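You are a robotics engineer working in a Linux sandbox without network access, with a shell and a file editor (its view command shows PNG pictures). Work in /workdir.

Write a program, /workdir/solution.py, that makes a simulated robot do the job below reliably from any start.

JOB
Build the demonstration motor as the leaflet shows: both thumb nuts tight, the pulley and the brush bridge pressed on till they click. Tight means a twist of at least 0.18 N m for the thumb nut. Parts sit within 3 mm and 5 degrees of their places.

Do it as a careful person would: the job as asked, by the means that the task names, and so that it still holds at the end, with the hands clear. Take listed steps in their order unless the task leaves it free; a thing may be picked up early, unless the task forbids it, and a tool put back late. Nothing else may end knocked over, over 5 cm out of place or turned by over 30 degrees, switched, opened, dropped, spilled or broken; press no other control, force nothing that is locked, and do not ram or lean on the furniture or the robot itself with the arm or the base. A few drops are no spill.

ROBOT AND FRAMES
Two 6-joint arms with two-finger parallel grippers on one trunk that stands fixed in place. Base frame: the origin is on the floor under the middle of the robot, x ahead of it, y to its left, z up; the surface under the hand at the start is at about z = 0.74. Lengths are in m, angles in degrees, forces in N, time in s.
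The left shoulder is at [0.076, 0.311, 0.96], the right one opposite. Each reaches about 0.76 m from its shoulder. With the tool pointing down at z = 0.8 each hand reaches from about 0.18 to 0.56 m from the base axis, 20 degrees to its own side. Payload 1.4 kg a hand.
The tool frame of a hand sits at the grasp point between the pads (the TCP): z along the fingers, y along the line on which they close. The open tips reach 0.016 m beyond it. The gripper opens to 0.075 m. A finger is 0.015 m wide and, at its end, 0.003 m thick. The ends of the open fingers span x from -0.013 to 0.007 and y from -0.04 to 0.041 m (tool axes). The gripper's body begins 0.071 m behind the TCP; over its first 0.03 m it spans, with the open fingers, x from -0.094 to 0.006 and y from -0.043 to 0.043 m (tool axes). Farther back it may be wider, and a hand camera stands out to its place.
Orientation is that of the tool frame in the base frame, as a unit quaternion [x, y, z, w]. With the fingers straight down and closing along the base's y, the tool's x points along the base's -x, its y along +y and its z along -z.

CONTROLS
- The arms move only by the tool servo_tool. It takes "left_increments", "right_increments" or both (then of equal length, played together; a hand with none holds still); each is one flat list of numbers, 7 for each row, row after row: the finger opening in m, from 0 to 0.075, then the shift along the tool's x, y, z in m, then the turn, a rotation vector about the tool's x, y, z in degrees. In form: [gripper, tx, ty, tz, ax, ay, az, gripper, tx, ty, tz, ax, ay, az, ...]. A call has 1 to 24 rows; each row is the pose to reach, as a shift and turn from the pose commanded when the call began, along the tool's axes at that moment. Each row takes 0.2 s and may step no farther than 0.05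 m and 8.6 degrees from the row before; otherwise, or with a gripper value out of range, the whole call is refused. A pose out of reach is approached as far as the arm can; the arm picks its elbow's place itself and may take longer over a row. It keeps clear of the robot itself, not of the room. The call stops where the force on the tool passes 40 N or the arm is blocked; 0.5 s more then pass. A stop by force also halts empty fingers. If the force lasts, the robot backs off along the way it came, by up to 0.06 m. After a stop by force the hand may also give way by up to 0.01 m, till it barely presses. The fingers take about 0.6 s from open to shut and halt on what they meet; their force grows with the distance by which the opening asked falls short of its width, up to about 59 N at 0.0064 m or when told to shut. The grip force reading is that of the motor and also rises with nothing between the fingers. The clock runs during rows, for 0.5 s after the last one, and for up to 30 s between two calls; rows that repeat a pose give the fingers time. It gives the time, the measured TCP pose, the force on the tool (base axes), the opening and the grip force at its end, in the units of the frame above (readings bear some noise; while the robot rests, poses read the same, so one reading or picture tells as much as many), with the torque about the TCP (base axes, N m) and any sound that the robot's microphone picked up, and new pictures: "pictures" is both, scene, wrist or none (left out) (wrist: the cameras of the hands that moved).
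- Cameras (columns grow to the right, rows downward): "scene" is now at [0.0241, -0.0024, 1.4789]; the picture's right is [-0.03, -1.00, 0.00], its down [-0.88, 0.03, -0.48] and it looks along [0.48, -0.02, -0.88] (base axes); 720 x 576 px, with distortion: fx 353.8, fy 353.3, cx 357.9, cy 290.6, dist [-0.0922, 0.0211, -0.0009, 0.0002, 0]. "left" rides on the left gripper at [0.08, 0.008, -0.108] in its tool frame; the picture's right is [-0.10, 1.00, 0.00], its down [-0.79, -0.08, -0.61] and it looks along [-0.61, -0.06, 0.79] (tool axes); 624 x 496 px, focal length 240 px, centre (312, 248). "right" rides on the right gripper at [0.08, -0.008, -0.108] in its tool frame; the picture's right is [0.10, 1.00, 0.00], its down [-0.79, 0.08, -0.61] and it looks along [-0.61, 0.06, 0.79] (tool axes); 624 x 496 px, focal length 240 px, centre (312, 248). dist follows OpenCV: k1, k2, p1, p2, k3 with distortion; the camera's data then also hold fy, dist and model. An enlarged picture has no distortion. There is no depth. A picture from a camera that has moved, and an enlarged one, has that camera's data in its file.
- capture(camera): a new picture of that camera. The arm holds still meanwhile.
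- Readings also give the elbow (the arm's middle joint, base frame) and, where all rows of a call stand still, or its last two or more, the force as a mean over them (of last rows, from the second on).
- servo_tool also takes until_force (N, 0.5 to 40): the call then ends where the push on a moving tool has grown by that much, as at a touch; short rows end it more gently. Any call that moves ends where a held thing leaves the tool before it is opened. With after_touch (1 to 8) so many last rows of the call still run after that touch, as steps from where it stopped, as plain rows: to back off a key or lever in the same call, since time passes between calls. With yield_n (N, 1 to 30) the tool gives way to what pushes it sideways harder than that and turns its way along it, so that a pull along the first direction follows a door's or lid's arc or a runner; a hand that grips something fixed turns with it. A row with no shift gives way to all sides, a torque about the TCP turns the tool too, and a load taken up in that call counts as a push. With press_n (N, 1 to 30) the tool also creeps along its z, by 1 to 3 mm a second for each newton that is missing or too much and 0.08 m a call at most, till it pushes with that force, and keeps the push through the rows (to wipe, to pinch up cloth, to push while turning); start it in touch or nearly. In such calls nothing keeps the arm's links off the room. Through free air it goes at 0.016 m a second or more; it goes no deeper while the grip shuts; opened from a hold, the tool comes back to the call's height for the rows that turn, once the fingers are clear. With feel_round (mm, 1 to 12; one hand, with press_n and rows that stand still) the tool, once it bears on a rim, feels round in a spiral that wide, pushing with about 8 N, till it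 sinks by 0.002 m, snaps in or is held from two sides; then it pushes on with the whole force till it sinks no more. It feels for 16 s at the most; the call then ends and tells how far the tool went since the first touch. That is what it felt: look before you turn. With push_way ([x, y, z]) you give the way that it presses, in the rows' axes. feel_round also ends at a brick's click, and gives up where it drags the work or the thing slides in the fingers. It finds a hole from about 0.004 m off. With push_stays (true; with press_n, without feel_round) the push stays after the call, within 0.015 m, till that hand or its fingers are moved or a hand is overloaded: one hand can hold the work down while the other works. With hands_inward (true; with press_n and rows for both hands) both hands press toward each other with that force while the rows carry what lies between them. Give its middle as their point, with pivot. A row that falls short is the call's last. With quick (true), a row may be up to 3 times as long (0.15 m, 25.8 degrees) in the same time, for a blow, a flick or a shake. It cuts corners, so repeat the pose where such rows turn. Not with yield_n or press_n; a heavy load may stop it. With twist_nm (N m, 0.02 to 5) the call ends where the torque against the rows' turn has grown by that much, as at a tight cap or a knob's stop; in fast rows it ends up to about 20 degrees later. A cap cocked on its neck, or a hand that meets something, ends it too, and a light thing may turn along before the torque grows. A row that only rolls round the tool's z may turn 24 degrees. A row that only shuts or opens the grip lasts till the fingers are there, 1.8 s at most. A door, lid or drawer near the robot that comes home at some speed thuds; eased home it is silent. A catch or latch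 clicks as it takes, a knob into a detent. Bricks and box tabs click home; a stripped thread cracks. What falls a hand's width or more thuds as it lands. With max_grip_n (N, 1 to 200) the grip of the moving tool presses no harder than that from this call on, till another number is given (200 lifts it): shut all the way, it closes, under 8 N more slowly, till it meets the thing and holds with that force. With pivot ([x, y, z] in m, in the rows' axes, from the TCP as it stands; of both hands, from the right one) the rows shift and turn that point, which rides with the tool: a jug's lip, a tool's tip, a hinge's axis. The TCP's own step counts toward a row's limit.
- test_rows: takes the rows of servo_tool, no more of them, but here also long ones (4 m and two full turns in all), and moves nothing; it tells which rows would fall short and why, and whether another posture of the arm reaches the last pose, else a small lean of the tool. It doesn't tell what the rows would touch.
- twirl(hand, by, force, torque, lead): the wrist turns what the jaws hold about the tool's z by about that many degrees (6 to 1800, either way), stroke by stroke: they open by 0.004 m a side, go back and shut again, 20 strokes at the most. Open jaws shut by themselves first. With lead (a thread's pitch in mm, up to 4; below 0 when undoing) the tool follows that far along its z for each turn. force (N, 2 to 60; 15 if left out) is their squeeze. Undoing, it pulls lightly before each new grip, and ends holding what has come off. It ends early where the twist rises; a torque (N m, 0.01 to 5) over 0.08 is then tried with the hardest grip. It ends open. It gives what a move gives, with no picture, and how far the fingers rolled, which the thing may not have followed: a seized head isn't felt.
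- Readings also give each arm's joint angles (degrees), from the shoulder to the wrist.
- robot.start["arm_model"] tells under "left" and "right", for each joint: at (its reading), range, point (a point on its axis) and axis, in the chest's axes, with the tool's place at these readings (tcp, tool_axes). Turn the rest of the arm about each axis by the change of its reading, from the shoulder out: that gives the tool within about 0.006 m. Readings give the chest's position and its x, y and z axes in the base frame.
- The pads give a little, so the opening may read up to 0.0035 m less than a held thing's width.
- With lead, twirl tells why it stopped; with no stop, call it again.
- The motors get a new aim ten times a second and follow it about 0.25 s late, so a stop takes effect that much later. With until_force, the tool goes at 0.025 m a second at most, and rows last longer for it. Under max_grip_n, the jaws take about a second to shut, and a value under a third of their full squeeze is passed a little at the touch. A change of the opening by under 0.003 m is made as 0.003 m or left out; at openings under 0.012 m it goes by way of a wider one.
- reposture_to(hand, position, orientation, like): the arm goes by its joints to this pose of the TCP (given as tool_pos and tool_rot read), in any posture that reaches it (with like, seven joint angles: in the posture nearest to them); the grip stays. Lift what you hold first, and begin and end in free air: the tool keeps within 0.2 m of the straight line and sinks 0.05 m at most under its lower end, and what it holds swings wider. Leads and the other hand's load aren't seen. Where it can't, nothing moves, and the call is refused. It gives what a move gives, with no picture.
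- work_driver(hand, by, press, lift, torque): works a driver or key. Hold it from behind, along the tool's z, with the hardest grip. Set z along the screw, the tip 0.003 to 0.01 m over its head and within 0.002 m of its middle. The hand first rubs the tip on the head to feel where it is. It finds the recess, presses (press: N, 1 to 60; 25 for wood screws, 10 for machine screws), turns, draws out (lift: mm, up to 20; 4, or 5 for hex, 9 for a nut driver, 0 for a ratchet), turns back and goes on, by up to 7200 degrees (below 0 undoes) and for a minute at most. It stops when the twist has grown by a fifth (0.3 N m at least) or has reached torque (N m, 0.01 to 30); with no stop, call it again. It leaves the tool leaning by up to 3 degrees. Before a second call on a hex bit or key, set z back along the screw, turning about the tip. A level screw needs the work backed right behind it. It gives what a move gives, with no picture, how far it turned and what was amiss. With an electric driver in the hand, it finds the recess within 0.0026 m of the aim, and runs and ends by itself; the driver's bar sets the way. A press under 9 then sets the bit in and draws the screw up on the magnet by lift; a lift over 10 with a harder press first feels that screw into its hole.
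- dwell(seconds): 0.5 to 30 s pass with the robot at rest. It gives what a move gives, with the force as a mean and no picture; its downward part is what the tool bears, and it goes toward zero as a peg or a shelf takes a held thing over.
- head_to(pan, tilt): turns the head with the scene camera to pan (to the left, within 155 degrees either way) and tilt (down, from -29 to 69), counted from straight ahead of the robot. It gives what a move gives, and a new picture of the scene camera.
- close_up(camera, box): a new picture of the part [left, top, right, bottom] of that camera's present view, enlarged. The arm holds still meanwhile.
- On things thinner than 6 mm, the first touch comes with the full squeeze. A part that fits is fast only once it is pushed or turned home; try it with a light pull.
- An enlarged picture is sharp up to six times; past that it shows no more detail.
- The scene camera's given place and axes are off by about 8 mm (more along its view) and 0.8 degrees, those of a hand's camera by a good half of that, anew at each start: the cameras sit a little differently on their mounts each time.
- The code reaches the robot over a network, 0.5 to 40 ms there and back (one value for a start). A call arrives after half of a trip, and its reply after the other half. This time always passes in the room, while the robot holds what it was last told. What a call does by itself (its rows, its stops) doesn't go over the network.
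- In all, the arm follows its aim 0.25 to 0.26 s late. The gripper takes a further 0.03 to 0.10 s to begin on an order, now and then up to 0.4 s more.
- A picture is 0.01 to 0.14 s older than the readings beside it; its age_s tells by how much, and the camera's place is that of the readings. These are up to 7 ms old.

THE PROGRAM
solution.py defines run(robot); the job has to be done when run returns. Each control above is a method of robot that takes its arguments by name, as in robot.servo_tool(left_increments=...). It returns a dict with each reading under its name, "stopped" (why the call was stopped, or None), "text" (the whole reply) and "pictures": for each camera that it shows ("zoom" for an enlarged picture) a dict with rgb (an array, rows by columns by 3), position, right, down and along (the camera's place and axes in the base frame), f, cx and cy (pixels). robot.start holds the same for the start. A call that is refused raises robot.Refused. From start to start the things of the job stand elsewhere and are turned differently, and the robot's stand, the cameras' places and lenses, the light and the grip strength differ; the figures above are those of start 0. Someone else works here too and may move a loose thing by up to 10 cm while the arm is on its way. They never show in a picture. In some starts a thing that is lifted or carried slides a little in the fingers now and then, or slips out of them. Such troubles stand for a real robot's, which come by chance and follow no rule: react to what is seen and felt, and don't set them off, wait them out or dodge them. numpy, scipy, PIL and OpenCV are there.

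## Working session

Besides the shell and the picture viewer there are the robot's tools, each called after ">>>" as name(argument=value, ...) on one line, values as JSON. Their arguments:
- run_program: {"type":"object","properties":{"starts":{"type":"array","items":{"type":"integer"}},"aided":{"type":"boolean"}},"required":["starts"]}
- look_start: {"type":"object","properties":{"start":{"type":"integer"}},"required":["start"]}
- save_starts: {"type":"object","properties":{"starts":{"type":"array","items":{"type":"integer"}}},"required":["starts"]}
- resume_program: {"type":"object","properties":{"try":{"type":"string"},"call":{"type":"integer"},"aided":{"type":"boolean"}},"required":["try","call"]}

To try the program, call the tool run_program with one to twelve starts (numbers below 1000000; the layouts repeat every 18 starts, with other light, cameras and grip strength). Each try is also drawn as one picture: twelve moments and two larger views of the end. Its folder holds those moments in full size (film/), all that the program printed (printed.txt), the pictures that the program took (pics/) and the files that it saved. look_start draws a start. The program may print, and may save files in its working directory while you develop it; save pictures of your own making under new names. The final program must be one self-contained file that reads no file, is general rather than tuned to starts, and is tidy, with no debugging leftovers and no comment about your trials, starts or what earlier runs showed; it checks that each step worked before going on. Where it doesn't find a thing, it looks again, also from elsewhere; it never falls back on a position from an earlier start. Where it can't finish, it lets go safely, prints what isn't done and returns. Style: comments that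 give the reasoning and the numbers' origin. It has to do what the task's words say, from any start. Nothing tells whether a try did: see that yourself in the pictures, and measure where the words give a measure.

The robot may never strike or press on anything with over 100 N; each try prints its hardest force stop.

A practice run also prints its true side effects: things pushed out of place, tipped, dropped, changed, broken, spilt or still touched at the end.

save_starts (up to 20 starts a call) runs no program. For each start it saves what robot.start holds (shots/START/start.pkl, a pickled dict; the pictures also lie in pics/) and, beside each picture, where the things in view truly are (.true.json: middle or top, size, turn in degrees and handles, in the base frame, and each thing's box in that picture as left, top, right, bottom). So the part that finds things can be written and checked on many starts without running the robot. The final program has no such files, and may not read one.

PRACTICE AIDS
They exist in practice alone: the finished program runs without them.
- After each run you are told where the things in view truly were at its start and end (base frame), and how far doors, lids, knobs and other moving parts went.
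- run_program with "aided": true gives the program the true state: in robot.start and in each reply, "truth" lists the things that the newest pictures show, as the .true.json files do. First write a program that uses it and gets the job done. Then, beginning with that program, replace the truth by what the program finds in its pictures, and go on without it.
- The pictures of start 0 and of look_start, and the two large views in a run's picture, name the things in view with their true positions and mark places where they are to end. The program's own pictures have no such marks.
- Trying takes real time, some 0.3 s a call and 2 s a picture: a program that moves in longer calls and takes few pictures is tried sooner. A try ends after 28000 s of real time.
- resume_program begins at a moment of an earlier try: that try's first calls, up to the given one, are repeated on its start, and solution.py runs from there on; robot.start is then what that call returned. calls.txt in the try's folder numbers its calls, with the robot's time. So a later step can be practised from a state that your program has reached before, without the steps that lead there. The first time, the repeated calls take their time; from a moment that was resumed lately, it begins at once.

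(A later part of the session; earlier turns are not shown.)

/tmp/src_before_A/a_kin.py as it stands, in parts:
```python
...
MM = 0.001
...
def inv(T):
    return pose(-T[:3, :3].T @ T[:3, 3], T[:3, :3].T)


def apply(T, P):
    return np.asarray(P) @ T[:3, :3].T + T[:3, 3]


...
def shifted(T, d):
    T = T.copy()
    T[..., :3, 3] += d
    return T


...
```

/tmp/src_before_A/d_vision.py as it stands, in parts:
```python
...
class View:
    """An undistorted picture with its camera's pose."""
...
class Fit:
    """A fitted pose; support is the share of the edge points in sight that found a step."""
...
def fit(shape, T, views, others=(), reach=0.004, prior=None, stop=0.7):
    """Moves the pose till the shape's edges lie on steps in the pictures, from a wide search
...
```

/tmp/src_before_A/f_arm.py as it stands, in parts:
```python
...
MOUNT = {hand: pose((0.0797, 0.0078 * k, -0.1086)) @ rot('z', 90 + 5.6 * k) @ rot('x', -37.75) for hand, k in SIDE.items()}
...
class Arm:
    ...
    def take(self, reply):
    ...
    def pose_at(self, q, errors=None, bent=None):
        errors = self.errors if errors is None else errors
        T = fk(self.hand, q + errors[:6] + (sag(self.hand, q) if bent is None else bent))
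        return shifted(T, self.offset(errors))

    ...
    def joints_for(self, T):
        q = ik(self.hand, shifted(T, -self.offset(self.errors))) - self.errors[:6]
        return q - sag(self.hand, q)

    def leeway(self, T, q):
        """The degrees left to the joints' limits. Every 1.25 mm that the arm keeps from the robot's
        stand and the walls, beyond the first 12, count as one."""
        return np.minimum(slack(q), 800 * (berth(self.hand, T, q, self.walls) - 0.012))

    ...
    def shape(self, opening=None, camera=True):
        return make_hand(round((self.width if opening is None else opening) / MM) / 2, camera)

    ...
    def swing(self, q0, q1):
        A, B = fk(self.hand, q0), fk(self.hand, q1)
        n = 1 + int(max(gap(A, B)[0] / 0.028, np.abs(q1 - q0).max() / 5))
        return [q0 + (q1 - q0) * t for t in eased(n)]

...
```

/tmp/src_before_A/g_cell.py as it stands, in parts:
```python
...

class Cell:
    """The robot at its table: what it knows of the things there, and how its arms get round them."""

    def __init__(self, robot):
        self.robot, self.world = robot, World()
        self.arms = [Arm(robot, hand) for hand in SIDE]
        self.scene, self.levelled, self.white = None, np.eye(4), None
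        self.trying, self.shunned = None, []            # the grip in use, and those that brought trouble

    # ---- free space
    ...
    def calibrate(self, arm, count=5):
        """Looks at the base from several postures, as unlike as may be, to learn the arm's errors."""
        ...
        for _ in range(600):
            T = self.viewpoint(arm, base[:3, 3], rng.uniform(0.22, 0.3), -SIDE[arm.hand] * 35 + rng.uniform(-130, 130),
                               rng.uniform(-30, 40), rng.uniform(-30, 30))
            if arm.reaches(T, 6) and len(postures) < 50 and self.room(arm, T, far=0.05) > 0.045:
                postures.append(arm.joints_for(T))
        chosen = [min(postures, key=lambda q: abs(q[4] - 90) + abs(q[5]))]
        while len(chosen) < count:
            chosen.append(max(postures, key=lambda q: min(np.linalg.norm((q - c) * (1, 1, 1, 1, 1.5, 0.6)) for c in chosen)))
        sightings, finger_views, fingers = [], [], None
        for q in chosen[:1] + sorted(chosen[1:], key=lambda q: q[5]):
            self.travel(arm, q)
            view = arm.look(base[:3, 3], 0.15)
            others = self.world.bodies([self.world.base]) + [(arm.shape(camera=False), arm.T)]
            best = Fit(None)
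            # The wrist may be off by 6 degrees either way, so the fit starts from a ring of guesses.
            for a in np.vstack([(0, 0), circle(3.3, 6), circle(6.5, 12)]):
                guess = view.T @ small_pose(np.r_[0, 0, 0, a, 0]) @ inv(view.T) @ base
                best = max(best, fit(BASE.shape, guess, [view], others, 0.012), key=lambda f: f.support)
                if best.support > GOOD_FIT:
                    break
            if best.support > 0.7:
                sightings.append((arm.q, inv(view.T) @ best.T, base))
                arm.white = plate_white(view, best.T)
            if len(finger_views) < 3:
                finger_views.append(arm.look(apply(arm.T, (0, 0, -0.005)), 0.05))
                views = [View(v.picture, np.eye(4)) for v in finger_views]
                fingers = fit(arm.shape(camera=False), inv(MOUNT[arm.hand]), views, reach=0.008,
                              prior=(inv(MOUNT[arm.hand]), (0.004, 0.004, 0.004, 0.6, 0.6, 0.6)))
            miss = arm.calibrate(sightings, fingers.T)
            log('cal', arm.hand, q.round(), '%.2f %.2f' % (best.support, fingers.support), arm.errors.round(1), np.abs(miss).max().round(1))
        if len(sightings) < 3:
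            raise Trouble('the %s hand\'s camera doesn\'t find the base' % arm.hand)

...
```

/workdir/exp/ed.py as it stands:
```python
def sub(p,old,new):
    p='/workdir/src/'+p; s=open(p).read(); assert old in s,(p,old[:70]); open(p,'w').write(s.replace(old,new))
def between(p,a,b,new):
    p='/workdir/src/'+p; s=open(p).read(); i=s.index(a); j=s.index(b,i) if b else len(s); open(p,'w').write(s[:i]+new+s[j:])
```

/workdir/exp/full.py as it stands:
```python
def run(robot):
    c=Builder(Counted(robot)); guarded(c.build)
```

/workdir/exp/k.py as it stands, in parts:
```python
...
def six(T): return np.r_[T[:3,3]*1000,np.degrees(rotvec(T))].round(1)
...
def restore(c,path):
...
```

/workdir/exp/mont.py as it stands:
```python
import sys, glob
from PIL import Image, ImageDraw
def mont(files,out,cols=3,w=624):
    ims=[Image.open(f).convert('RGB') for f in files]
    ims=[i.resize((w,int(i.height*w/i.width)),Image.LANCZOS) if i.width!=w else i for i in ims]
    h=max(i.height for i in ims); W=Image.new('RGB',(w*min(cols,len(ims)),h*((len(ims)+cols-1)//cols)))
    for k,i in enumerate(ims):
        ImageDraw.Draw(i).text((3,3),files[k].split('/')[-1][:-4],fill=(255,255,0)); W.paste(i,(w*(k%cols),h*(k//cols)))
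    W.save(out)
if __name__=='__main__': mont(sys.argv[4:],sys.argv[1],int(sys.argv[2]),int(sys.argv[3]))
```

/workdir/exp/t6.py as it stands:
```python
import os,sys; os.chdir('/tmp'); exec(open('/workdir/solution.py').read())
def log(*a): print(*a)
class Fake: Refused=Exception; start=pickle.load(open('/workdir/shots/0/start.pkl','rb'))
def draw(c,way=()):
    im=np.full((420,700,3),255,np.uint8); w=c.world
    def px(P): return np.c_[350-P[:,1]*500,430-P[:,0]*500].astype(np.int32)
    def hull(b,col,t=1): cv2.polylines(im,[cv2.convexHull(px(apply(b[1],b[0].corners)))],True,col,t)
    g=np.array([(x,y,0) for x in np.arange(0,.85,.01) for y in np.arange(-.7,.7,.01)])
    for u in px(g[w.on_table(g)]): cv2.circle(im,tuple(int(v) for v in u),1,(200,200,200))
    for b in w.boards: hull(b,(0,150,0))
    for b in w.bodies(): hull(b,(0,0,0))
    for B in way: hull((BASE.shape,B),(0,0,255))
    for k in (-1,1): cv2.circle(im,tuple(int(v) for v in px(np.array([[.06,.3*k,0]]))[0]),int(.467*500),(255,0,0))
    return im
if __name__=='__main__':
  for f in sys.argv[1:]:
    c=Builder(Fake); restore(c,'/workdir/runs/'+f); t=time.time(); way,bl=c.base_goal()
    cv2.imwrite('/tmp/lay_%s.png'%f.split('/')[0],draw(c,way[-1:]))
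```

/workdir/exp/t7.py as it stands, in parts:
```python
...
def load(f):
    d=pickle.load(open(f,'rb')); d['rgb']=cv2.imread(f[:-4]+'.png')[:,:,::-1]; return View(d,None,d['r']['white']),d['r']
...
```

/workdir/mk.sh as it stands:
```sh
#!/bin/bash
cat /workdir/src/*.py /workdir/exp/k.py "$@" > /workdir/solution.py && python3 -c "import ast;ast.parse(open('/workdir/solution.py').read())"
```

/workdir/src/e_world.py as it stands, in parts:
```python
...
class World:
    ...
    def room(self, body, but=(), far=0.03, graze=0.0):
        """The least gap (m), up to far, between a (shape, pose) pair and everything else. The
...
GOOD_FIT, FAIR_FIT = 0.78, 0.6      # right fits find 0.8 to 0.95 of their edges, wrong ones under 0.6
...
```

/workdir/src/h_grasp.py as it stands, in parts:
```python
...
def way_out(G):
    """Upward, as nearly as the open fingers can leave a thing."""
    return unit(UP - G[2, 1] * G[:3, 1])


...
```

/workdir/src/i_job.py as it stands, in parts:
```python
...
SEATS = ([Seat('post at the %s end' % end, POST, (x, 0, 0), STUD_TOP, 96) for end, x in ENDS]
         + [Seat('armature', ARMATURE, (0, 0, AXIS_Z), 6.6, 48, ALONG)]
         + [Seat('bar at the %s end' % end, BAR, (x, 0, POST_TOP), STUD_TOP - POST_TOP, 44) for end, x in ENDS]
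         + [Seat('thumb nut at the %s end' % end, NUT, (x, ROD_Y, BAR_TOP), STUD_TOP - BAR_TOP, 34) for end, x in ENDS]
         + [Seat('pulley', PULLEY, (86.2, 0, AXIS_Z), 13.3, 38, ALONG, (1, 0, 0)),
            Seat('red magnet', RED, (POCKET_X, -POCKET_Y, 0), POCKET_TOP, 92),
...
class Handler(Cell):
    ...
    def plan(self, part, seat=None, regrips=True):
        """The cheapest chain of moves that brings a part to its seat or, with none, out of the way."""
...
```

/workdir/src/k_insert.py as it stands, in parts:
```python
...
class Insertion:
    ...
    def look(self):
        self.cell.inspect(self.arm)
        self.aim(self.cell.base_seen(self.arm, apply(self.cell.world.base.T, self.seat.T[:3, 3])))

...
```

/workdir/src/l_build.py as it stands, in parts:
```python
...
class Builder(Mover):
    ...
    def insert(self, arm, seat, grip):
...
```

```bash
cd /workdir; cat lg; ./lg 026_start35 "CHECKPOINT cal" 14 | cut -c1-200; echo; ./lg 026_start43 "CHECKPOINT 4" 60 | cut -c1-200
```

```text
#!/bin/bash
# lg RUN [from-regex] [n]
sed 's/  */ /g; s/np.float64//g' runs/$1/log.txt | grep -v 'joints allow a turn about the tool.s z of: [^,]*, [^,]*$' | grep -v "'stops so far: [0-9]*'\]$" | sed 's/"[a-z]* joints allow[^"]*",* *//' | grep -v '^cal\|^drag\|^sync' | cut -c1-200 | awk -v p="${2:-.}" '$0~p{f=1} f' | head -${3:-100}
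CHECKPOINT cal call 59 sim 91 wall 174 cpu 21
GOAL [ 506. -108. 758. -0. 0. -89.] [295. -75. 758. -0. 0. -89.] effort 28.6 -> 1.7 []
n001_base 0.87 608 [-5.1 -5.3 -2.4 1. 0.1 -0.1]
TROUBLE the fingers missed the base's pockets
base 0.91 [ 5.1 5.2 -0.1 0. -0. 0.1]
GOAL [ 506. -108. 758. 0. 0. -89.] [295. -75. 758. 0. 0. -89.] effort 28.6 -> 1.7 []
n002_base 0.86 608 [-5.4 -5.4 -2. 1. 0.1 -0.1]
TROUBLE the fingers missed the base's pockets
base 0.92 [ 5.4 5.3 -0.1 -0. -0. 0. ]
GOAL [ 506. -108. 758. 0. 0. -89.] [295. -75. 758. 0. 0. -89.] effort 28.6 -> 1.7 []
n003_base 0.87 609 [-5.3 -5.5 -2.2 1.1 0.2 -0. ]
TROUBLE the fingers missed the base's pockets
base 0.91 [ 5.3 5.5 -0.1 -0. -0. 0. ]
GOAL [ 506. -108. 758. 0. 0. -89.] [295. -75. 758. 0. 0. -89.] effort 28.6 -> 1.7 []

CHECKPOINT 4 call 298 sim 376 wall 664 cpu 34
PLAN thumb nut at the commutator end 2.2 [('l', 0, 26, (1.2), (0.1))] cpu 0.2
RESTATE left [ 0. 0.1 1.4 -0.2 0. -0.1] [-0.3 -1.1 2.4 -1.5 -0.2 -0.6] None
n047_sight nut 0.88 0.009 [ 0.5 0.3 -0.1] [0.6 5.5 3.6]
pick left nut lean 0 w 24.8/25.6 [ 1.1 -0.7 -0.6 -0. 0.4 -0. ] drop 4.0 [-0.21 -0.25 0.86]
n048_held nut 0.70 73 [ 0.6 -0.1 0.6 -0.8 1.6 -2.1]
n049_held nut 0.78 72 [ 0.1 0.1 -0.1 -0.2 -0.1 -4.2]
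n050_base 0.86 286 [-0.5 -1.3 0.1 0.1 -0.2 -0. ]
n051_held nut 0.83 74 [-0.2 -0. 0.2 -0. 0.1 -2.3]
n052_base 0.86 236 [-1.4 -2.7 -0.6 -0.1 -0.4 0.4]
lined [-0. -0. 11.9 0. 0.4 -0.2]
 feed 0 [ 0.2 -0. 6.1 0. 0.1 -0.1] [-0.6 0.2 -0.1]
 on stud [ 0.2 0.1 5.8 0. 0.1 -0.1] [-0.3 0.2 3.1]
 turn 0.3 [-0.7 0.8 -0.3 -0.3 -0. 0. ] [ 0.7 -1.7 4.4] [-0.08 0.06 0.04] w 24.8 None
 pull 1.1 [ 0.7 -0.4 -3.6]
n053_base 0.86 289 [-0.4 -0.6 -0.7 0. -0.3 -0. ]
n054_seated nut 0.90 72 [0.1 0.3 6.2] [ -0.2 0.6 -11.5]
CHECKPOINT nut_5 call 338 sim 437 wall 763 cpu 37
 SAYS 340 servo_tool ['stopped in row 6 (left hand): the torque grew by the amount asked; the commanded pose is now the measured one']
STOPPED left stopped in row 6 (left hand): the torque grew by the amount asked; the commanded pose is now the measured one
 turn 146.9 [16.3 -2.2 2.1 -0. 4.2 -0. ] [ 3.1 -1.8 3.7] [-0.05 -0.01 0. ] w 23.8 stopped in row 6 (left hand): the torque grew by the amount asked; the commanded pose is now the measured one
 turn 0.1 [-1.6 -0.4 4.3 -0. -0. -0. ] [ 1.1 -0.7 -0.2] [-0.02 0.01 -0.02] w 47.8 None
 tight 0.32 1.36 0.5 [1.6 0.6 3.7] [-1.8 -0.3 -4.3] [-0.11 0.15 0.21] w 25.0
 tight 0.32 2.58 0.4 [-0.6 0.2 3.8] [-1.3 -0.2 -3.7] [0.03 0.31 0.29] w 25.0
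 tight 0.32 2.77 -0.3 [1.2 0.3 4.4] [-1.8 1.4 0.1] [-0.05 0.04 0.38] w 25.0
 tight 0.32 2.6 -0.8 [1.1 0.4 3.7] [-1. 0. -2.6] [-0.04 0.18 0.37] w 25.0
 turn 0.1 [ 0.5 -2. 2.1 -0.1 0.1 -0. ] [ 1.8 -1.1 -0.7] [-0.01 -0.01 -0.03] w 48.0 None
n055_base 0.86 293 [ 0.6 -0.1 0.4 0. -0.4 -0.2]
n056_seated nut 0.95 75 [0.2 0.3 6.1] [ -0.2 0.2 -12.8]
RESTATE left [-0. 0.4 -0.9 0.4 -0.1 0. ] [ 0.3 -0.8 0.8 -0.5 0.4 0.5] None
n057_base 0.86 197 [ 1.2 -0.2 -0.6 0.1 -0.3 -0.3]
n058_seated nut 0.96 75 [-0.1 0.7 5.9] [ -0.7 0.1 -13.2]
n059_base 0.88 365 [-0.5 1.2 0.5 0.1 0.1 -0.3]
n060_seated nut 0.94 75 [-0.1 -0.4 5.1] [ 0.7 -0.4 -12.5]
TROUBLE the thumb nut at the commutator end doesn't sit in its place
base 0.90 [-0.6 0.5 -0.3 -0.1 0.1 -0.1]
PLAN thumb nut at the commutator end 1.3 [('l', 0, 26, (0.1), (0.2))] cpu 0.1
n061_sight nut 0.94 0.002 [ 0.2 0.1 -0. ] [ 0. -0.7 2.9]
pick left nut lean 0 w 23.2/25.6 [ 1.5 -0.2 1.1 0.1 -0. -0. ] drop 2.0 [-1.32 0.83 0.59]
TROUBLE the nut is stuck
base 0.89 [ 0. 0.1 -0.3 -0. 0.1 -0. ]
PLAN thumb nut at the commutator end 2.2 [('l', 0, 26, (1.0), (0.2))] cpu 0.2
n062_sight nut 0.95 0.002 [ 0.2 -2. 0. ] [-0.8 -0.7 -0.5]
pick left nut lean 0 w 24.5/25.6 [-1.2 0.7 0.6 0. -0.1 -0.2] drop 2.0 [-0.25 0.51 0.91]
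TROUBLE the nut is stuck
base 0.90 [-0.6 -1.6 -0.3 -0. 0.1 0.8]
PLAN thumb nut at the commutator end 1.8 [('l', 0, 26, (0.7), (0.2))] cpu 0.2
n063_sight nut 0.79 0.002 [-1.2 0.9 0. ] [ 0.5 -3. -0. ]
pick left nut lean 0 w 24.5/25.6 [ 1.5 0.8 -0.6 -0.1 0.1 -0.2] drop 2.0 [-1.34 0.83 1.04]
TROUBLE the nut is stuck
base 0.89 [ 0.2 0.7 -0.3 -0.1 0. -0.3]
PLAN thumb nut at the commutator end 3.2 [('l', 0, 26, (1.5), (0.7))] cpu 0.4
n064_sight nut 0.97 0.002 [ 0.4 -1.5 -0. ] [-1.3 1.3 1.4]
pick left nut lean 0 w 24.8/25.6 [ 0.4 -0.4 -1.3 0.2 -0. -0.1] drop 2.0 [1.29 0.01 1.83]
TROUBLE the nut is stuck
base 0.89 [-0.5 -1.9 -0.4 -0. 0.1 0.9]
PLAN thumb nut at the commutator end 3.1 [('l', 0, 26, (1.4), (0.6))] cpu 0.2
n065_sight nut 0.92 0.002 [-2.4 0.4 0. ] [ 0.3 -3.6 0.8]
pick left nut lean 0 w 24.5/25.6 [-0.4 -0.3 0. 0. -0. 0.3] drop 2.0 [-0.19 0.31 1.14]
TROUBLE the nut is stuck
```

```bash
cd /workdir; grep '^cal' runs/026_start35/log.txt | sed 's/  */ /g' | cut -c1-220; sed -n 60,82p runs/026_start35/calls.txt | cut -c1-150; ls runs/026_start35/ runs/026_start35/film | head -50; grep -h ' turn.*stopped' runs/02[56]_*/log.txt | sed 's/  */ /g' | cut -c1-90 | head -40
```

```text
cal left [-43. 48. 54. 55. 90. 12.] 0.85 0.90 [ 1.2 -1.1 -0. -1.8 -0.4 0.1 4.4 10.7 -0.4 1.1 2.3 -3.3 -0.1 0.1 0.2] 0.3
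cal left [ -36. 49. 55. 58. 97. -111.] 0.85 0.91 [ 1.3 -1. -0. -1.6 -0.2 0.5 2.9 10.4 0.2 0.8 1.8 -3.3 -0.3 0.2 0.3] 0.7
cal left [-46. 28. 96. 21. 80. -58.] 0.85 0.91 [ 0.9 -1.2 0.2 -1.6 -0.2 0.1 5.9 10.7 -0. 0.7 2. -3.2 -0.2 0.3 0.2] 1.3
cal left [-64. 48. 82. 27. 51. 98.] 0.88 0.91 [ 1. -1. 0.3 -2.1 0. 0. 5.1 11.7 -0.5 0.7 2.1 -3.2 -0.2 0.2 0.4] 1.6
cal right [14. 38. 70. 61. 78. 6.] 0.89 0.37 [-0.1 -1.2 -0.3 -5. -0.7 1.4 8.1 2.3 3.7 -3.6 -3.3 6.5 0.3 -0.1 -0.5] 0.8
cal right [ 33. 20. 119. 12. 98. -85.] 0.89 0.48 [-0.5 -0.8 -1.6 -3.6 -0.6 0. 9. 0.8 8.4 -2.1 -5.3 10.2 0.2 -0.4 0.3] 2.1
cal right [ 38. 15. 114. 27. 117. 89.] 0.82 0.48 [-2.6 -0.8 -0.9 -4.9 -1.7 -2. 0.3 3.2 7.5 -0.8 -4.4 11. 0.7 -0.8 0.2] 5.1
cal right [ -1. 17. 120. 20. 59. 91.] 0.90 0.48 [-1.6 -1.6 0.4 -4.8 -1. -1.4 1.8 6.9 8.8 -0.4 -5.6 10.6 0.5 -1.2 0.3] 5.7
60 95.9 s servo_tool
61 101.3 s servo_tool
62 102.6 s servo_tool
63 103.4 s reposture_to
64 103.4 s close_up
65 105.2 s servo_tool
66 106.3 s servo_tool
67 107.5 s servo_tool
68 108.6 s servo_tool
69 109.8 s servo_tool
70 110.7 s servo_tool
71 112.5 s servo_tool
72 118.0 s servo_tool
73 119.7 s servo_tool
74 120.4 s reposture_to
75 120.5 s close_up
76 120.5 s close_up
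77 120.9 s close_up
78 126.8 s servo_tool
79 132.2 s servo_tool
80 133.4 s servo_tool
81 134.1 s reposture_to
82 134.1 s close_up
runs/026_start35/:
calls.txt
cp_cal.pkl
film
film.png
log.txt
n001_base.jpg
n001_base.pkl
n001_base.png
n002_base.jpg
n002_base.pkl
n002_base.png
n003_base.jpg
n003_base.pkl
n003_base.png
n004_base.jpg
n004_base.pkl
n004_base.png
n005_base.jpg
n005_base.pkl
n005_base.png
n006_base.jpg
n006_base.pkl
n006_base.png
n007_base.jpg
n007_base.pkl
n007_base.png
pics
printed.txt
solution.py

runs/026_start35/film:
00_0s.png
01_16s.png
02_36s.png
03_57s.png
04_77s.png
05_96s.png
06_118s.png
07_141s.png
08_171s.png
09_204s.png
10_247s.png
11_291s.png
 turn 137.5 [-0.8 -0.5 0.2 0.2 0.4 -0. ] [1. 0.3 0.8] [-0.04 -0.01 -0.04] w 24.1 stopped i
 turn 127.3 [-2.4 -0.8 2.5 0.3 -0.3 0. ] [ 1.4 -0.5 1. ] [-0.06 -0.01 -0.02] w 23.7 stoppe
 turn 138.7 [-0.8 -0.4 1.4 0.1 0.2 0. ] [2. 0.7 1. ] [-0.12 -0.01 -0.04] w 23.8 stopped in
 turn 108.0 [-3.8 -0.9 -0. 0.2 -1.1 -0. ] [ 1.2 -1. 1.3] [-0.03 0.08 0. ] w 23.8 stopped i
 turn 123.7 [-0.4 -0.1 -0.5 -0. 0.1 -0. ] [1.4 0.4 0.4] [-0.1 0.09 -0.15] w 23.8 stopped i
 turn 111.5 [ 4.4 1.1 1.2 -0.5 1. -0. ] [-0.5 0.8 0. ] [-0.1 0.08 -0.03] w 23.8 stopped in
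 turn 82.2 [ 0. 0.4 1.4 -0.2 0.2 0. ] [-0.4 2.5 -1. ] [ 0.01 0.07 -0.08] w 23.8 stopped in
 turn 58.8 [-2.2 0.8 0.6 -0.7 -0.9 -0. ] [ 0.9 1.7 -0.3] [ 0.01 0.12 -0.1 ] w 23.8 stopped
 turn 180.3 [-1. -0.5 2.1 0.2 -0.2 -0. ] [ 1.4 -1. 0.3] [-0.04 0.01 0.01] w 24.4 stopped i
 turn 207.5 [ 0.4 -0.4 0.4 0.1 0.1 -0. ] [1.4 0.9 1.4] [ 0. -0.03 -0.08] w 25.5 stopped in
 turn 110.9 [ 0.2 0.4 0.3 -0. 0. 0. ] [0.4 0.1 0.9] [-0.03 0.08 -0.06] w 25.2 stopped in r
 turn 113.4 [ 0.1 0.1 3.5 0. 0.3 -0. ] [ 0. 2.6 -0.6] [-0.07 0.02 -0.11] w 24.0 stopped in
 turn 123.0 [ 0. 0.1 -0.3 0.2 0.1 -0. ] [ 0.1 1.5 -0.2] [-0.09 0.08 -0.13] w 23.8 stopped 
 turn 113.2 [-0.3 -0.3 2.3 -0. -0.2 0. ] [ 1.1 -0.3 0.6] [-0.05 0.08 -0.11] w 23.8 stopped
 turn 136.5 [-1.7 -0.7 -0.2 0. -0.2 -0. ] [ 0.7 -0.2 2.2] [-0.06 0.04 -0.08] w 25.6 stoppe
 turn 126.5 [-3. -1.3 3.1 0.1 -0.5 -0. ] [1.7 0.2 0.6] [-0.07 0.06 -0.12] w 23.8 stopped i
 turn 8.9 [-3.6 -1.5 -3.3 0.3 -0.5 0. ] [-1.2 1. -2. ] [ 0.08 0.04 -0.01] w 23.4 stopped i
 turn 5.0 [ 0.6 -1.6 2.2 -0.2 -0.2 -0. ] [0.6 0. 0.4] [ 0.02 0.07 -0.04] w 25.0 stopped in
 turn 127.4 [-2.6 -0.5 0.4 0.3 -0.5 0. ] [0.6 0.3 0.7] [-0.07 0.06 -0.05] w 23.7 stopped i
 turn 136.5 [-2.8 -1.9 3.1 0.1 -0.6 0. ] [1.6 0. 2.3] [-0.07 0.01 -0.08] w 25.0 stopped in
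 turn 110.9 [-0.6 0.4 -0.1 -0.2 -0.5 0. ] [ 0.3 -0.4 -0.4] [-0.03 0.03 -0.08] w 25.3 stopp
 turn 60.1 [-0.7 -0.1 2.6 -0. -0.1 -0. ] [ 1.5 -0.1 3. ] [-0.02 0.03 -0.11] w 23.7 stopped
 turn 92.9 [ 2.4 -0.1 1.4 0.5 0.6 0. ] [-0.3 1.2 -0.4] [-0.08 0.02 -0.06] w 25.6 stopped i
 turn 74.3 [ 4.6 0.8 2.3 0.1 1. -0. ] [-1.5 2.8 -0.1] [ 0. 0.08 -0.08] w 25.0 stopped in r
 turn 124.2 [-0.7 -0.1 0.3 0.1 -0. 0. ] [ 2.8 -0.1 1.3] [-0.01 0.08 -0.06] w 25.4 stopped 
 turn 117.4 [-0.1 -1.1 2.8 0.3 0.2 0. ] [0.9 0.7 0.1] [-0.02 0. -0.08] w 23.8 stopped in r
 turn 168.3 [-1.2 -1.2 1.9 0.1 -0.2 -0. ] [2.1 2. 2.1] [-0.04 0.01 -0.07] w 23.7 stopped i
 turn 9.4 [-4.7 -0.7 5.3 0.1 -1.2 0. ] [-0.8 2. -3.6] [-0.09 0.03 -0.08] w 24.4 stopped in
 turn 79.8 [-2.5 -0.3 1.9 -0.2 -0.7 -0. ] [-0.8 2.3 -1.2] [-0.02 0.14 -0.09] w 23.5 stoppe
 turn 117.5 [-1.2 -1.7 1.9 0.1 0. -0. ] [2.1 0. 0.8] [-0.04 0.08 -0.06] w 24.0 stopped in 
 turn 66.6 [ 0.1 -1. 4.4 0.4 0.2 0. ] [-2.8 0.2 0.1] [-0.1 0. -0.03] w 25.3 stopped in row
 turn 196.2 [ 1.5 -0.1 3.3 -0.1 0.1 -0. ] [-0.3 1.2 1.4] [-0.03 -0.04 -0.14] w 23.8 stoppe
 turn 126.9 [ 1.8 -0.4 1.9 0.1 0.7 -0. ] [ 1.1 -1.1 1.1] [-0.09 0.02 -0.05] w 23.7 stopped
 turn 16.9 [-3.2 0.2 3.4 -0.4 -0.7 0. ] [-0.3 2. 0. ] [ 0.03 0.13 -0.04] w 23.7 stopped in
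 turn 152.4 [ 0.4 -0.9 3.8 -0. 0.7 -0. ] [2.1 0.2 1.2] [-0.12 -0.07 -0.05] w 25.4 stopped 
 turn 124.3 [-1. -0.2 0.7 0.2 0. -0. ] [1. 0.4 1. ] [-0.04 0.07 -0.06] w 25.5 stopped in r
 turn 146.9 [16.3 -2.2 2.1 -0. 4.2 -0. ] [ 3.1 -1.8 3.7] [-0.05 -0.01 0. ] w 23.8 stopped 
```

View /workdir/runs/026_start35/n002_base.jpg

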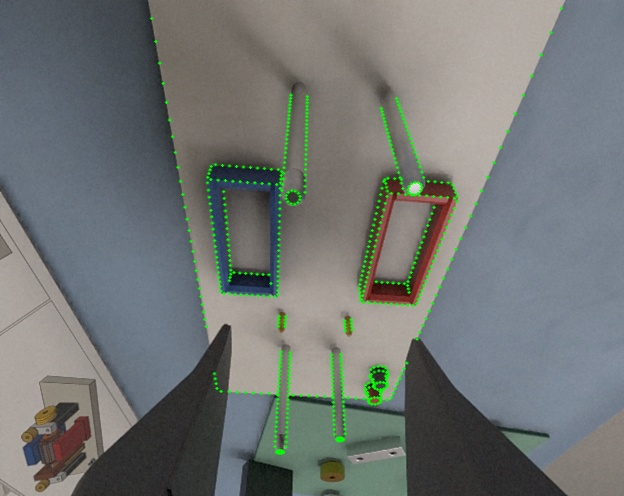

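```bash
cd /workdir; ls runs/026_start35/pics | head -70 | tr '\n' ' '; grep -h '^cal' runs/02[56]_*/log.txt | sed 's/  */ /g; s/\[[^]]*\]//' | awk '{print $2,$4,$NF}' | paste - - - - | awk '{print $1,$2,$5,$8,$11,$12}' | paste - - - - ; cat runs/026_start35/pics/$(ls runs/026_start35/pics | grep zoom.*json | sed -n 30p)
```

```text
000_left.json 000_left.png 000_right.json 000_right.png 000_scene.json 000_scene.png 006_scene.json 006_scene.png 007_zoom.json 007_zoom.png 008_zoom.json 008_zoom.png 009_zoom.json 009_zoom.png 010_zoom.json 010_zoom.png 011_zoom.json 011_zoom.png 012_zoom.json 012_zoom.png 013_zoom.json 013_zoom.png 014_zoom.json 014_zoom.png 015_zoom.json 015_zoom.png 017_zoom.json 017_zoom.png 018_zoom.json 018_zoom.png 019_zoom.json 019_zoom.png 020_zoom.json 020_zoom.png 022_zoom.json 022_zoom.png 023_zoom.json 023_zoom.png 024_zoom.json 024_zoom.png 028_zoom.json 028_zoom.png 029_zoom.json 029_zoom.png 034_zoom.json 034_zoom.png 035_zoom.json 035_zoom.png 039_zoom.json 039_zoom.png 040_zoom.json 040_zoom.png 045_zoom.json 045_zoom.png 053_zoom.json 053_zoom.png 054_zoom.json 054_zoom.png 058_zoom.json 058_zoom.png 059_zoom.json 059_zoom.png 064_zoom.json 064_zoom.png 065_zoom.json 065_zoom.png 069_zoom.json 069_zoom.png 079_zoom.json 079_zoom.png left 0.91 0.90 0.89 0.89 1.6	right 0.89 0.87 0.87 0.87 1.4	left 0.89 0.90 0.90 0.90 1.6	right 0.90 0.88 0.88 0.88 1.8
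left 0.92 0.91 0.92 0.92 1.8	right 0.88 0.89 0.89 0.89 1.2	left 0.91 0.91 0.91 0.91 3.0	right 0.56 0.88 0.88 0.88 1.3
left 0.91 0.89 0.90 0.90 2.0	right 0.89 0.89 0.90 0.90 1.7	left 0.91 0.88 0.87 0.87 2.9	right 0.89 0.89 0.90 0.90 1.2
left 0.91 0.91 0.90 0.90 1.7	right 0.92 0.92 0.92 0.92 1.4	left 0.89 0.89 0.87 0.87 2.5	right 0.90 0.91 0.91 0.91 1.5
left 0.92 0.92 0.92 0.92 1.9	right 0.89 0.87 0.87 0.87 1.7	left 0.88 0.89 0.90 0.90 1.4	right 0.90 0.90 0.90 0.90 1.1
left 0.89 0.89 0.90 0.90 1.7	right 0.88 0.88 0.89 0.89 1.6	left 0.90 0.89 0.89 0.89 2.2	right 0.91 0.90 0.89 0.89 1.9
left 0.91 0.92 0.90 0.90 1.8	right 0.88 0.88 0.88 0.88 1.2	left 0.88 0.88 0.88 0.88 2.9	right 0.90 0.90 0.90 0.90 1.9
left 0.90 0.88 0.89 0.89 2.9	right 0.87 0.88 0.89 0.89 1.5	left 0.89 0.88 0.88 0.88 2.3	right 0.86 0.87 0.87 0.87 1.5
left 0.90 0.90 0.90 0.90 1.2	right 0.88 0.87 0.87 0.87 2.1	left 0.90 0.91 0.91 0.91 1.6	right 0.37 0.48 0.48 0.48 5.7
left 0.91 0.90 0.88 0.88 2.0	right 0.90 0.91 0.90 0.90 1.4	left 0.91 0.91 0.91 0.91 1.4	right 0.90 0.89 0.89 0.89 1.6
left 0.92 0.92 0.92 0.92 2.0	right 0.88 0.89 0.89 0.89 1.3	left 0.89 0.89 0.88 0.88 3.1	right 0.90 0.90 0.90 0.90 1.9
left 0.93 0.91 0.91 0.91 2.0	right 0.89 0.88 0.88 0.88 1.6	left 0.90 0.89 0.88 0.88 2.4	right 0.91 0.91 0.91 0.91 1.3
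{"position": [0.3886, -0.1667, 1.0203], "right": [0.9001, 0.0543, 0.4324], "down": [-0.0022, -0.9916, 0.1291], "along": [0.4358, -0.1171, -0.8924], "f": 473.3, "cx": 353.5, "cy": 395.1, "age_s": 0.038}
```

```bash
cd /workdir; python3 - <<'EOF'
import sys; sys.path.insert(0,'/workdir/exp')
from ed import *
between('g_cell.py',"            if len(finger_views) < 3:","            log('cal'","""            if len(finger_views) < 3 or fingers.support < GOOD_FIT:
                finger_views.append(View(arm.look(apply(arm.T, (0, 0, -0.005)), 0.05).picture, np.eye(4)))
                fingers = fit_fingers(arm, finger_views[-3:], fingers.T)
            miss = arm.calibrate(sightings, fingers.T if fingers.support > FAIR_FIT else None)
""")
sub('g_cell.py',"sightings, finger_views, fingers = [], [], None","sightings, finger_views, fingers = [], [], Fit(inv(MOUNT[arm.hand]))")
sub('g_cell.py',"""class Cell:
""",'''def fit_fingers(arm, views, guess):
    """The hand's pose in its camera's frame. The camera may sit a centimetre off on its mount, which is
    more than a finger's width, so the fit starts from other guesses too until one is good."""
    best, prior = Fit(guess), (inv(MOUNT[arm.hand]), (0.004, 0.004, 0.004, 0.6, 0.6, 0.6))
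    for shift in sorted(itertools.product((0, -0.006, 0.006), repeat=3), key=np.linalg.norm):
        if best.support < 0.82:
            start = shifted(prior[0], shift) if any(shift) else guess
            best = max(best, fit(arm.shape(camera=False), start, views, reach=0.005, prior=prior), key=lambda f: f.support)
    return best


class Cell:
''')
EOF
./mk.sh exp/full.py; cat > /tmp/d2.py <<'EOF'
import sys,json; sys.argv=sys.argv[:1]; __name__='x'; exec(open('/workdir/exp/t6.py').read())
c=Builder(Fake)
def pic(run,n):
    d=json.load(open('/workdir/runs/%s/pics/%03d_zoom.json'%(run,n))); d['rgb']=cv2.imread('/workdir/runs/%s/pics/%03d_zoom.png'%(run,n))[:,:,::-1]; return d
for arm,ns in ((c.arms[1],(54,59,65)),(c.arms[0],(29,35,40))):
    V=[View(pic('026_start35',n),np.eye(4)) for n in ns]
    for v in V:
        t=time.time(); f=fit_fingers(arm,[v],inv(MOUNT[arm.hand])); print(arm.hand,f.support,six(inv(MOUNT[arm.hand])@inv(f.T)),time.time()-t)
    f=fit_fingers(arm,V,f.T); print(f.support,six(inv(MOUNT[arm.hand])@inv(f.T)))
EOF
python3 /tmp/d2.py
```

```text
right 0.8601604349241316 [-5.9 -4.8 -1.5 -0.1 -0.2  0.4] 0.5048887729644775
right 0.8924503926168542 [-6.1 -4.6 -1.5  0.  -0.1  0.5] 0.4498574733734131
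right 0.8765432039626139 [-6.1 -4.4 -1.5  0.1 -0.1  0.4] 0.4526543617248535
0.8765553304151193 [-5.9 -4.6 -1.5  0.  -0.2  0.5]
left 0.8996029115495103 [ 1.1  2.8 -3.3  0.1  0.1  0.3] 0.09248185157775879
left 0.9165285505686821 [ 1.1  2.6 -3.3  0.1  0.1  0.3] 0.09615898132324219
left 0.9260418043307228 [ 0.9  2.5 -3.3  0.   0.2  0.3] 0.05421018600463867
0.9136987712317076 [ 1.   2.6 -3.3  0.1  0.2  0.3]
```

```bash
cd /workdir; ./lg 026_start32 "CHECKPOINT 8" 22 | cut -c1-180; echo; ./lg 026_start33 "CHECKPOINT 8" 50 | cut -c1-180; echo; ./lg 026_start39 "CHECKPOINT 5" 30 | cut -c1-180
```

```text
CHECKPOINT 8 call 639 sim 925 wall 1614 cpu 56
PLAN blue magnet 7.3 [('r', -135, 50, (0.5), (0.4)), ('r', -60, 50, (0.9), (0.8)), ('r', -15, 50, (0.1), (1.3))] cpu 0.6
TROUBLE no free way for the right arm
base 0.90 [-0. -0.1 -0.2 -0. -0. -0.1]
PLAN blue magnet 8.5 [('r', -135, 50, (1.7), (0.4)), ('r', -60, 50, (0.9), (0.8)), ('r', -15, 50, (0.1), (1.3))] cpu 0.5
TROUBLE no free way for the right arm
base 0.90 [-0. 0. -0.1 0. -0. 0. ]
PLAN blue magnet 9.7 [('r', -135, 50, (2.9), (0.4)), ('r', -60, 50, (0.9), (0.8)), ('r', -15, 50, (0.1), (1.3))] cpu 2.1
TROUBLE no free way for the right arm
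base 0.90 [-0. 0. -0.1 -0. -0. 0. ]
PLAN blue magnet 10.9 [('r', -135, 50, (4.1), (0.4)), ('r', -60, 50, (0.9), (0.8)), ('r', -15, 50, (0.1), (1.3))] cpu 2.1
TROUBLE no free way for the right arm
base 0.90 [-0. -0. -0.2 -0. -0. -0. ]
PLAN blue magnet 12.1 [('r', -135, 50, (5.3), (0.4)), ('r', -60, 50, (0.9), (0.8)), ('r', -15, 50, (0.1), (1.3))] cpu 2.1
TROUBLE no free way for the right arm
base 0.90 [ 0. -0. -0.2 0. -0. -0. ]
PLAN blue magnet 13.3 [('r', -135, 50, (6.5), (0.4)), ('r', -60, 50, (0.9), (0.8)), ('r', -15, 50, (0.1), (1.3))] cpu 2.1
TROUBLE no free way for the right arm
base 0.90 [-0. -0. -0.1 0. -0. 0. ]
PLAN blue magnet 14.5 [('r', -135, 50, (7.7), (0.4)), ('r', -60, 50, (0.9), (0.8)), ('r', -15, 50, (0.1), (1.3))] cpu 2.2
TROUBLE no free way for the right arm
GAVE UP no free way for the right arm

CHECKPOINT 8 call 726 sim 1063 wall 1701 cpu 67
PLAN blue magnet 3.0 [('r', -15, 50, (0.7), (1.3))] cpu 0.4
RESTATE right [ 0. 0.5 -0.7 0.6 0. 0. ] [ 0.2 0.3 -0.9 0.5 -0.1 -0.3] None
n092_sight blue magnet 0.96 0.002 [-0.1 0.7 0.3] [ 2.7 -1.9 -0.4]
pick right blue magnet lean -15 w 49.6/50.0 [-0.3 -0.2 1.3 -0.1 0.2 0.2] drop 2.3 [0.62 0.45 1.75]
n093_held blue magnet 0.62 125 [ 5.2 0.2 10.9 0.5 2.1 -0.3]
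 SAYS 737 servo_tool ['stopped in row 8 (right hand): the held thing left the tool; the commanded pose is now the measured one']
STOPPED right stopped in row 8 (right hand): the held thing left the tool; the commanded pose is now the measured one
TROUBLE the right arm was stopped: stopped in row 8 (right hand): the held thing left the tool; the commanded pose is now the measured one
base 0.92 [ 0.4 1. -0.2 0. -0. -0.4]
spot blue magnet 0.95
GOAL [363. 46. 758. 0. 0. -39.] [355. 45. 758. 0. 0. -39.] effort 1.6 -> 0.1 []
TROUBLE no hand can grip the base
base 0.92 [ 0. -0. -0.2 0. -0. -0. ]
GOAL [363. 46. 758. 0. 0. -39.] [355. 45. 758. 0. 0. -39.] effort 1.6 -> 0.1 []
TROUBLE no hand can grip the base
base 0.92 [ 0. -0. -0.2 0. -0. 0. ]
GOAL [363. 46. 758. 0. 0. -39.] [355. 45. 758. 0. 0. -39.] effort 1.6 -> 0.1 []
TROUBLE no hand can grip the base
base 0.92 [-0. -0. -0.2 0. -0. -0. ]
GOAL [363. 46. 758. 0. 0. -39.] [355. 45. 758. 0. 0. -39.] effort 1.6 -> 0.1 []
TROUBLE no hand can grip the base
base 0.92 [ 0. 0. -0.2 0. -0. -0. ]
GOAL [363. 46. 758. 0. 0. -39.] [355. 45. 758. 0. 0. -39.] effort 1.6 -> 0.1 []
TROUBLE no hand can grip the base
base 0.92 [-0. -0. -0.2 0. -0. 0. ]
GOAL [363. 46. 758. 0. 0. -39.] [355. 45. 758. 0. 0. -39.] effort 1.6 -> 0.1 []
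TROUBLE no hand can grip the base
GAVE UP no hand can grip the base

CHECKPOINT 5 call 542 sim 760 wall 1395 cpu 53
PLAN thumb nut at the pulley end 1.7 [('r', 0, 26, (0.4), (0.1))] cpu 0.2
RESTATE right [ 0. 0.9 -1.1 0.6 -0.1 0.2] [-0.3 -0.6 0.4 -0. -0.1 0.4] None
n087_sight nut 0.90 0.002 [0.1 1.2 0. ] [-1.8 3.2 5.4]
pick right nut lean 0 w 23.9/25.6 [-0.7 -0.6 1. 0. 0.3 -0.1] drop -3.0 [0.66 2.1 2.57]
 SAYS 555 servo_tool ['stopped in row 6 (right hand): the held thing left the tool; the commanded pose is now the measured one']
STOPPED right stopped in row 6 (right hand): the held thing left the tool; the commanded pose is now the measured one
TROUBLE the right arm was stopped: stopped in row 6 (right hand): the held thing left the tool; the commanded pose is now the measured one
RESTATE right [-0. 0.9 -3.7 2.2 0.1 -0. ] [-0. 0.3 -1.3 0.6 0.1 -0.1] None
base 0.91 [ 1.3 3.4 -0. 0. -0.1 0.2]
spot nut 0.82
GOAL [ 386. -102. 758. 0. 0. -22.] [ 386. -102. 758. 0. 0. -22.] effort 3.0 -> 3.0 []
TROUBLE no grip brings the nut to its place
base 0.91 [-0. -0.1 -0. -0. -0.1 -0. ]
GOAL [ 386. -102. 758. 0. 0. -22.] [ 386. -102. 758. 0. 0. -22.] effort 3.0 -> 3.0 []
TROUBLE no grip brings the nut to its place
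base 0.91 [-0. 0. -0. 0. -0.1 0. ]
GOAL [ 386. -102. 758. 0. 0. -22.] [ 386. -102. 758. 0. 0. -22.] effort 3.0 -> 3.0 []
TROUBLE no grip brings the nut to its place
base 0.91 [-0. -0. -0. -0. -0.1 -0. ]
GOAL [ 386. -102. 758. 0. 0. -22.] [ 386. -102. 758. 0. 0. -22.] effort 3.0 -> 3.0 []
TROUBLE no grip brings the nut to its place
base 0.91 [ 0. 0. -0. -0. -0.1 -0. ]
GOAL [ 386. -102. 758. 0. 0. -22.] [ 386. -102. 758. 0. 0. -22.] effort 3.0 -> 3.0 []
TROUBLE no grip brings the nut to its place
base 0.91 [ 0. -0. -0. -0. -0.1 -0. ]
GOAL [ 386. -102. 758. 0. 0. -22.] [ 386. -102. 758. 0. 0. -22.] effort 3.0 -> 3.0 []
TROUBLE no grip brings the nut to its place
GAVE UP no grip brings the nut to its place
```

```bash
cd /workdir; cat > /tmp/d3.py <<'EOF'
import sys,json; sys.argv=sys.argv[:1]; __name__='x'; exec(open('/workdir/exp/t6.py').read())
c=Builder(Fake); S=restore(c,'/workdir/runs/026_start32/cp_8.pkl')
for a,q in zip(c.arms,S['q']): a.q=q
part=c.world.parts[2]; plan=c.plan(part,SEATS[9]); here,take,_,leave=plan[1][0]; arm=here.arm
T=shifted(take.T,0.05*way_out(take.T)); q=arm.joints_for(T); print(arm.q,q,arm.leeway(T,q),c.room(arm,T,take.opening))
arm.width=take.opening
for p in arm.swing(arm.q,q): X=arm.pose_at(p); print(p.round(),X[:3,3].round(3),round(float(arm.leeway(X,p)),1),round(c.room(arm,X,far=.016)/MM,1))
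EOF
python3 /tmp/d3.py | tail -32; python3 exp/mont.py /tmp/m.png 2 700 runs/026_start39/film/11*.png runs/026_start33/film/11*.png
```

```text
[ 37.  32.  91.  49.  73. -54.] [ 0.37 -0.04  0.86] 39.3 11.7
[ 37.  32.  91.  48.  72. -52.] [ 0.37 -0.04  0.86] 39.7 10.6
[ 35.  32.  91.  48.  72. -49.] [ 0.37 -0.05  0.85] 40.1 10.4
[ 34.  33.  91.  47.  71. -45.] [ 0.38 -0.05  0.85] 40.6 9.5
[ 33.  33.  92.  47.  70. -41.] [ 0.38 -0.06  0.85] 41.2 8.1
[ 31.  33.  92.  46.  70. -37.] [ 0.38 -0.06  0.85] 41.9 6.5
[ 29.  34.  92.  45.  69. -32.] [ 0.39 -0.07  0.84] 42.6 6.3
[ 27.  34.  92.  45.  68. -27.] [ 0.39 -0.07  0.84] 43.3 5.8
[ 25.  35.  92.  44.  66. -21.] [ 0.39 -0.08  0.84] 44.2 6.0
[ 23.  35.  93.  43.  65. -16.] [ 0.4  -0.09  0.84] 45.0 7.4
[ 21.  36.  93.  42.  64. -10.] [ 0.4  -0.09  0.83] 45.9 10.9
[19. 36. 93. 41. 63. -4.] [ 0.41 -0.1   0.83] 46.8 16.0
[16. 37. 93. 40. 62.  3.] [ 0.41 -0.11  0.83] 47.8 16.0
[14. 38. 94. 39. 60.  9.] [ 0.42 -0.12  0.83] 48.7 16.0
[11. 38. 94. 38. 59. 16.] [ 0.43 -0.12  0.83] 49.7 16.0
[ 9. 39. 94. 37. 58. 22.] [ 0.44 -0.13  0.83] 50.7 16.0
[ 6. 39. 95. 36. 56. 29.] [ 0.45 -0.14  0.83] 51.7 16.0
[ 4. 40. 95. 35. 55. 36.] [ 0.45 -0.15  0.83] 52.6 16.0
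[ 1. 41. 95. 34. 54. 42.] [ 0.46 -0.16  0.83] 51.6 15.0
[-1. 41. 95. 33. 52. 48.] [ 0.47 -0.17  0.83] 50.3 10.7
[-3. 42. 96. 33. 51. 55.] [ 0.48 -0.19  0.83] 49.1 8.8
[-6. 42. 96. 32. 50. 61.] [ 0.49 -0.2   0.83] 47.9 11.2
[-8. 43. 96. 31. 49. 66.] [ 0.49 -0.21  0.83] 46.7 13.9
[-10.  43.  96.  30.  48.  72.] [ 0.5  -0.23  0.83] 45.6 15.2
[-12.  44.  97.  29.  47.  77.] [ 0.51 -0.24  0.83] 41.1 12.7
[-13.  44.  97.  28.  46.  82.] [ 0.51 -0.25  0.83] 36.3 9.0
[-15.  45.  97.  28.  45.  86.] [ 0.52 -0.27  0.82] 32.0 5.7
[-17.  45.  97.  27.  44.  90.] [ 0.52 -0.28  0.82] 28.0 1.7
[-18.  46.  97.  27.  43.  93.] [ 0.52 -0.29  0.82] 24.5 -1.4
[-19.  46.  97.  26.  43.  96.] [ 0.53 -0.29  0.82] 21.6 -1.0
[-20.  46.  97.  26.  42.  99.] [ 0.53 -0.3   0.82] 19.2 3.8
[-21.  46.  98.  26.  42. 101.] [ 0.53 -0.31  0.82] 17.4 7.9
```

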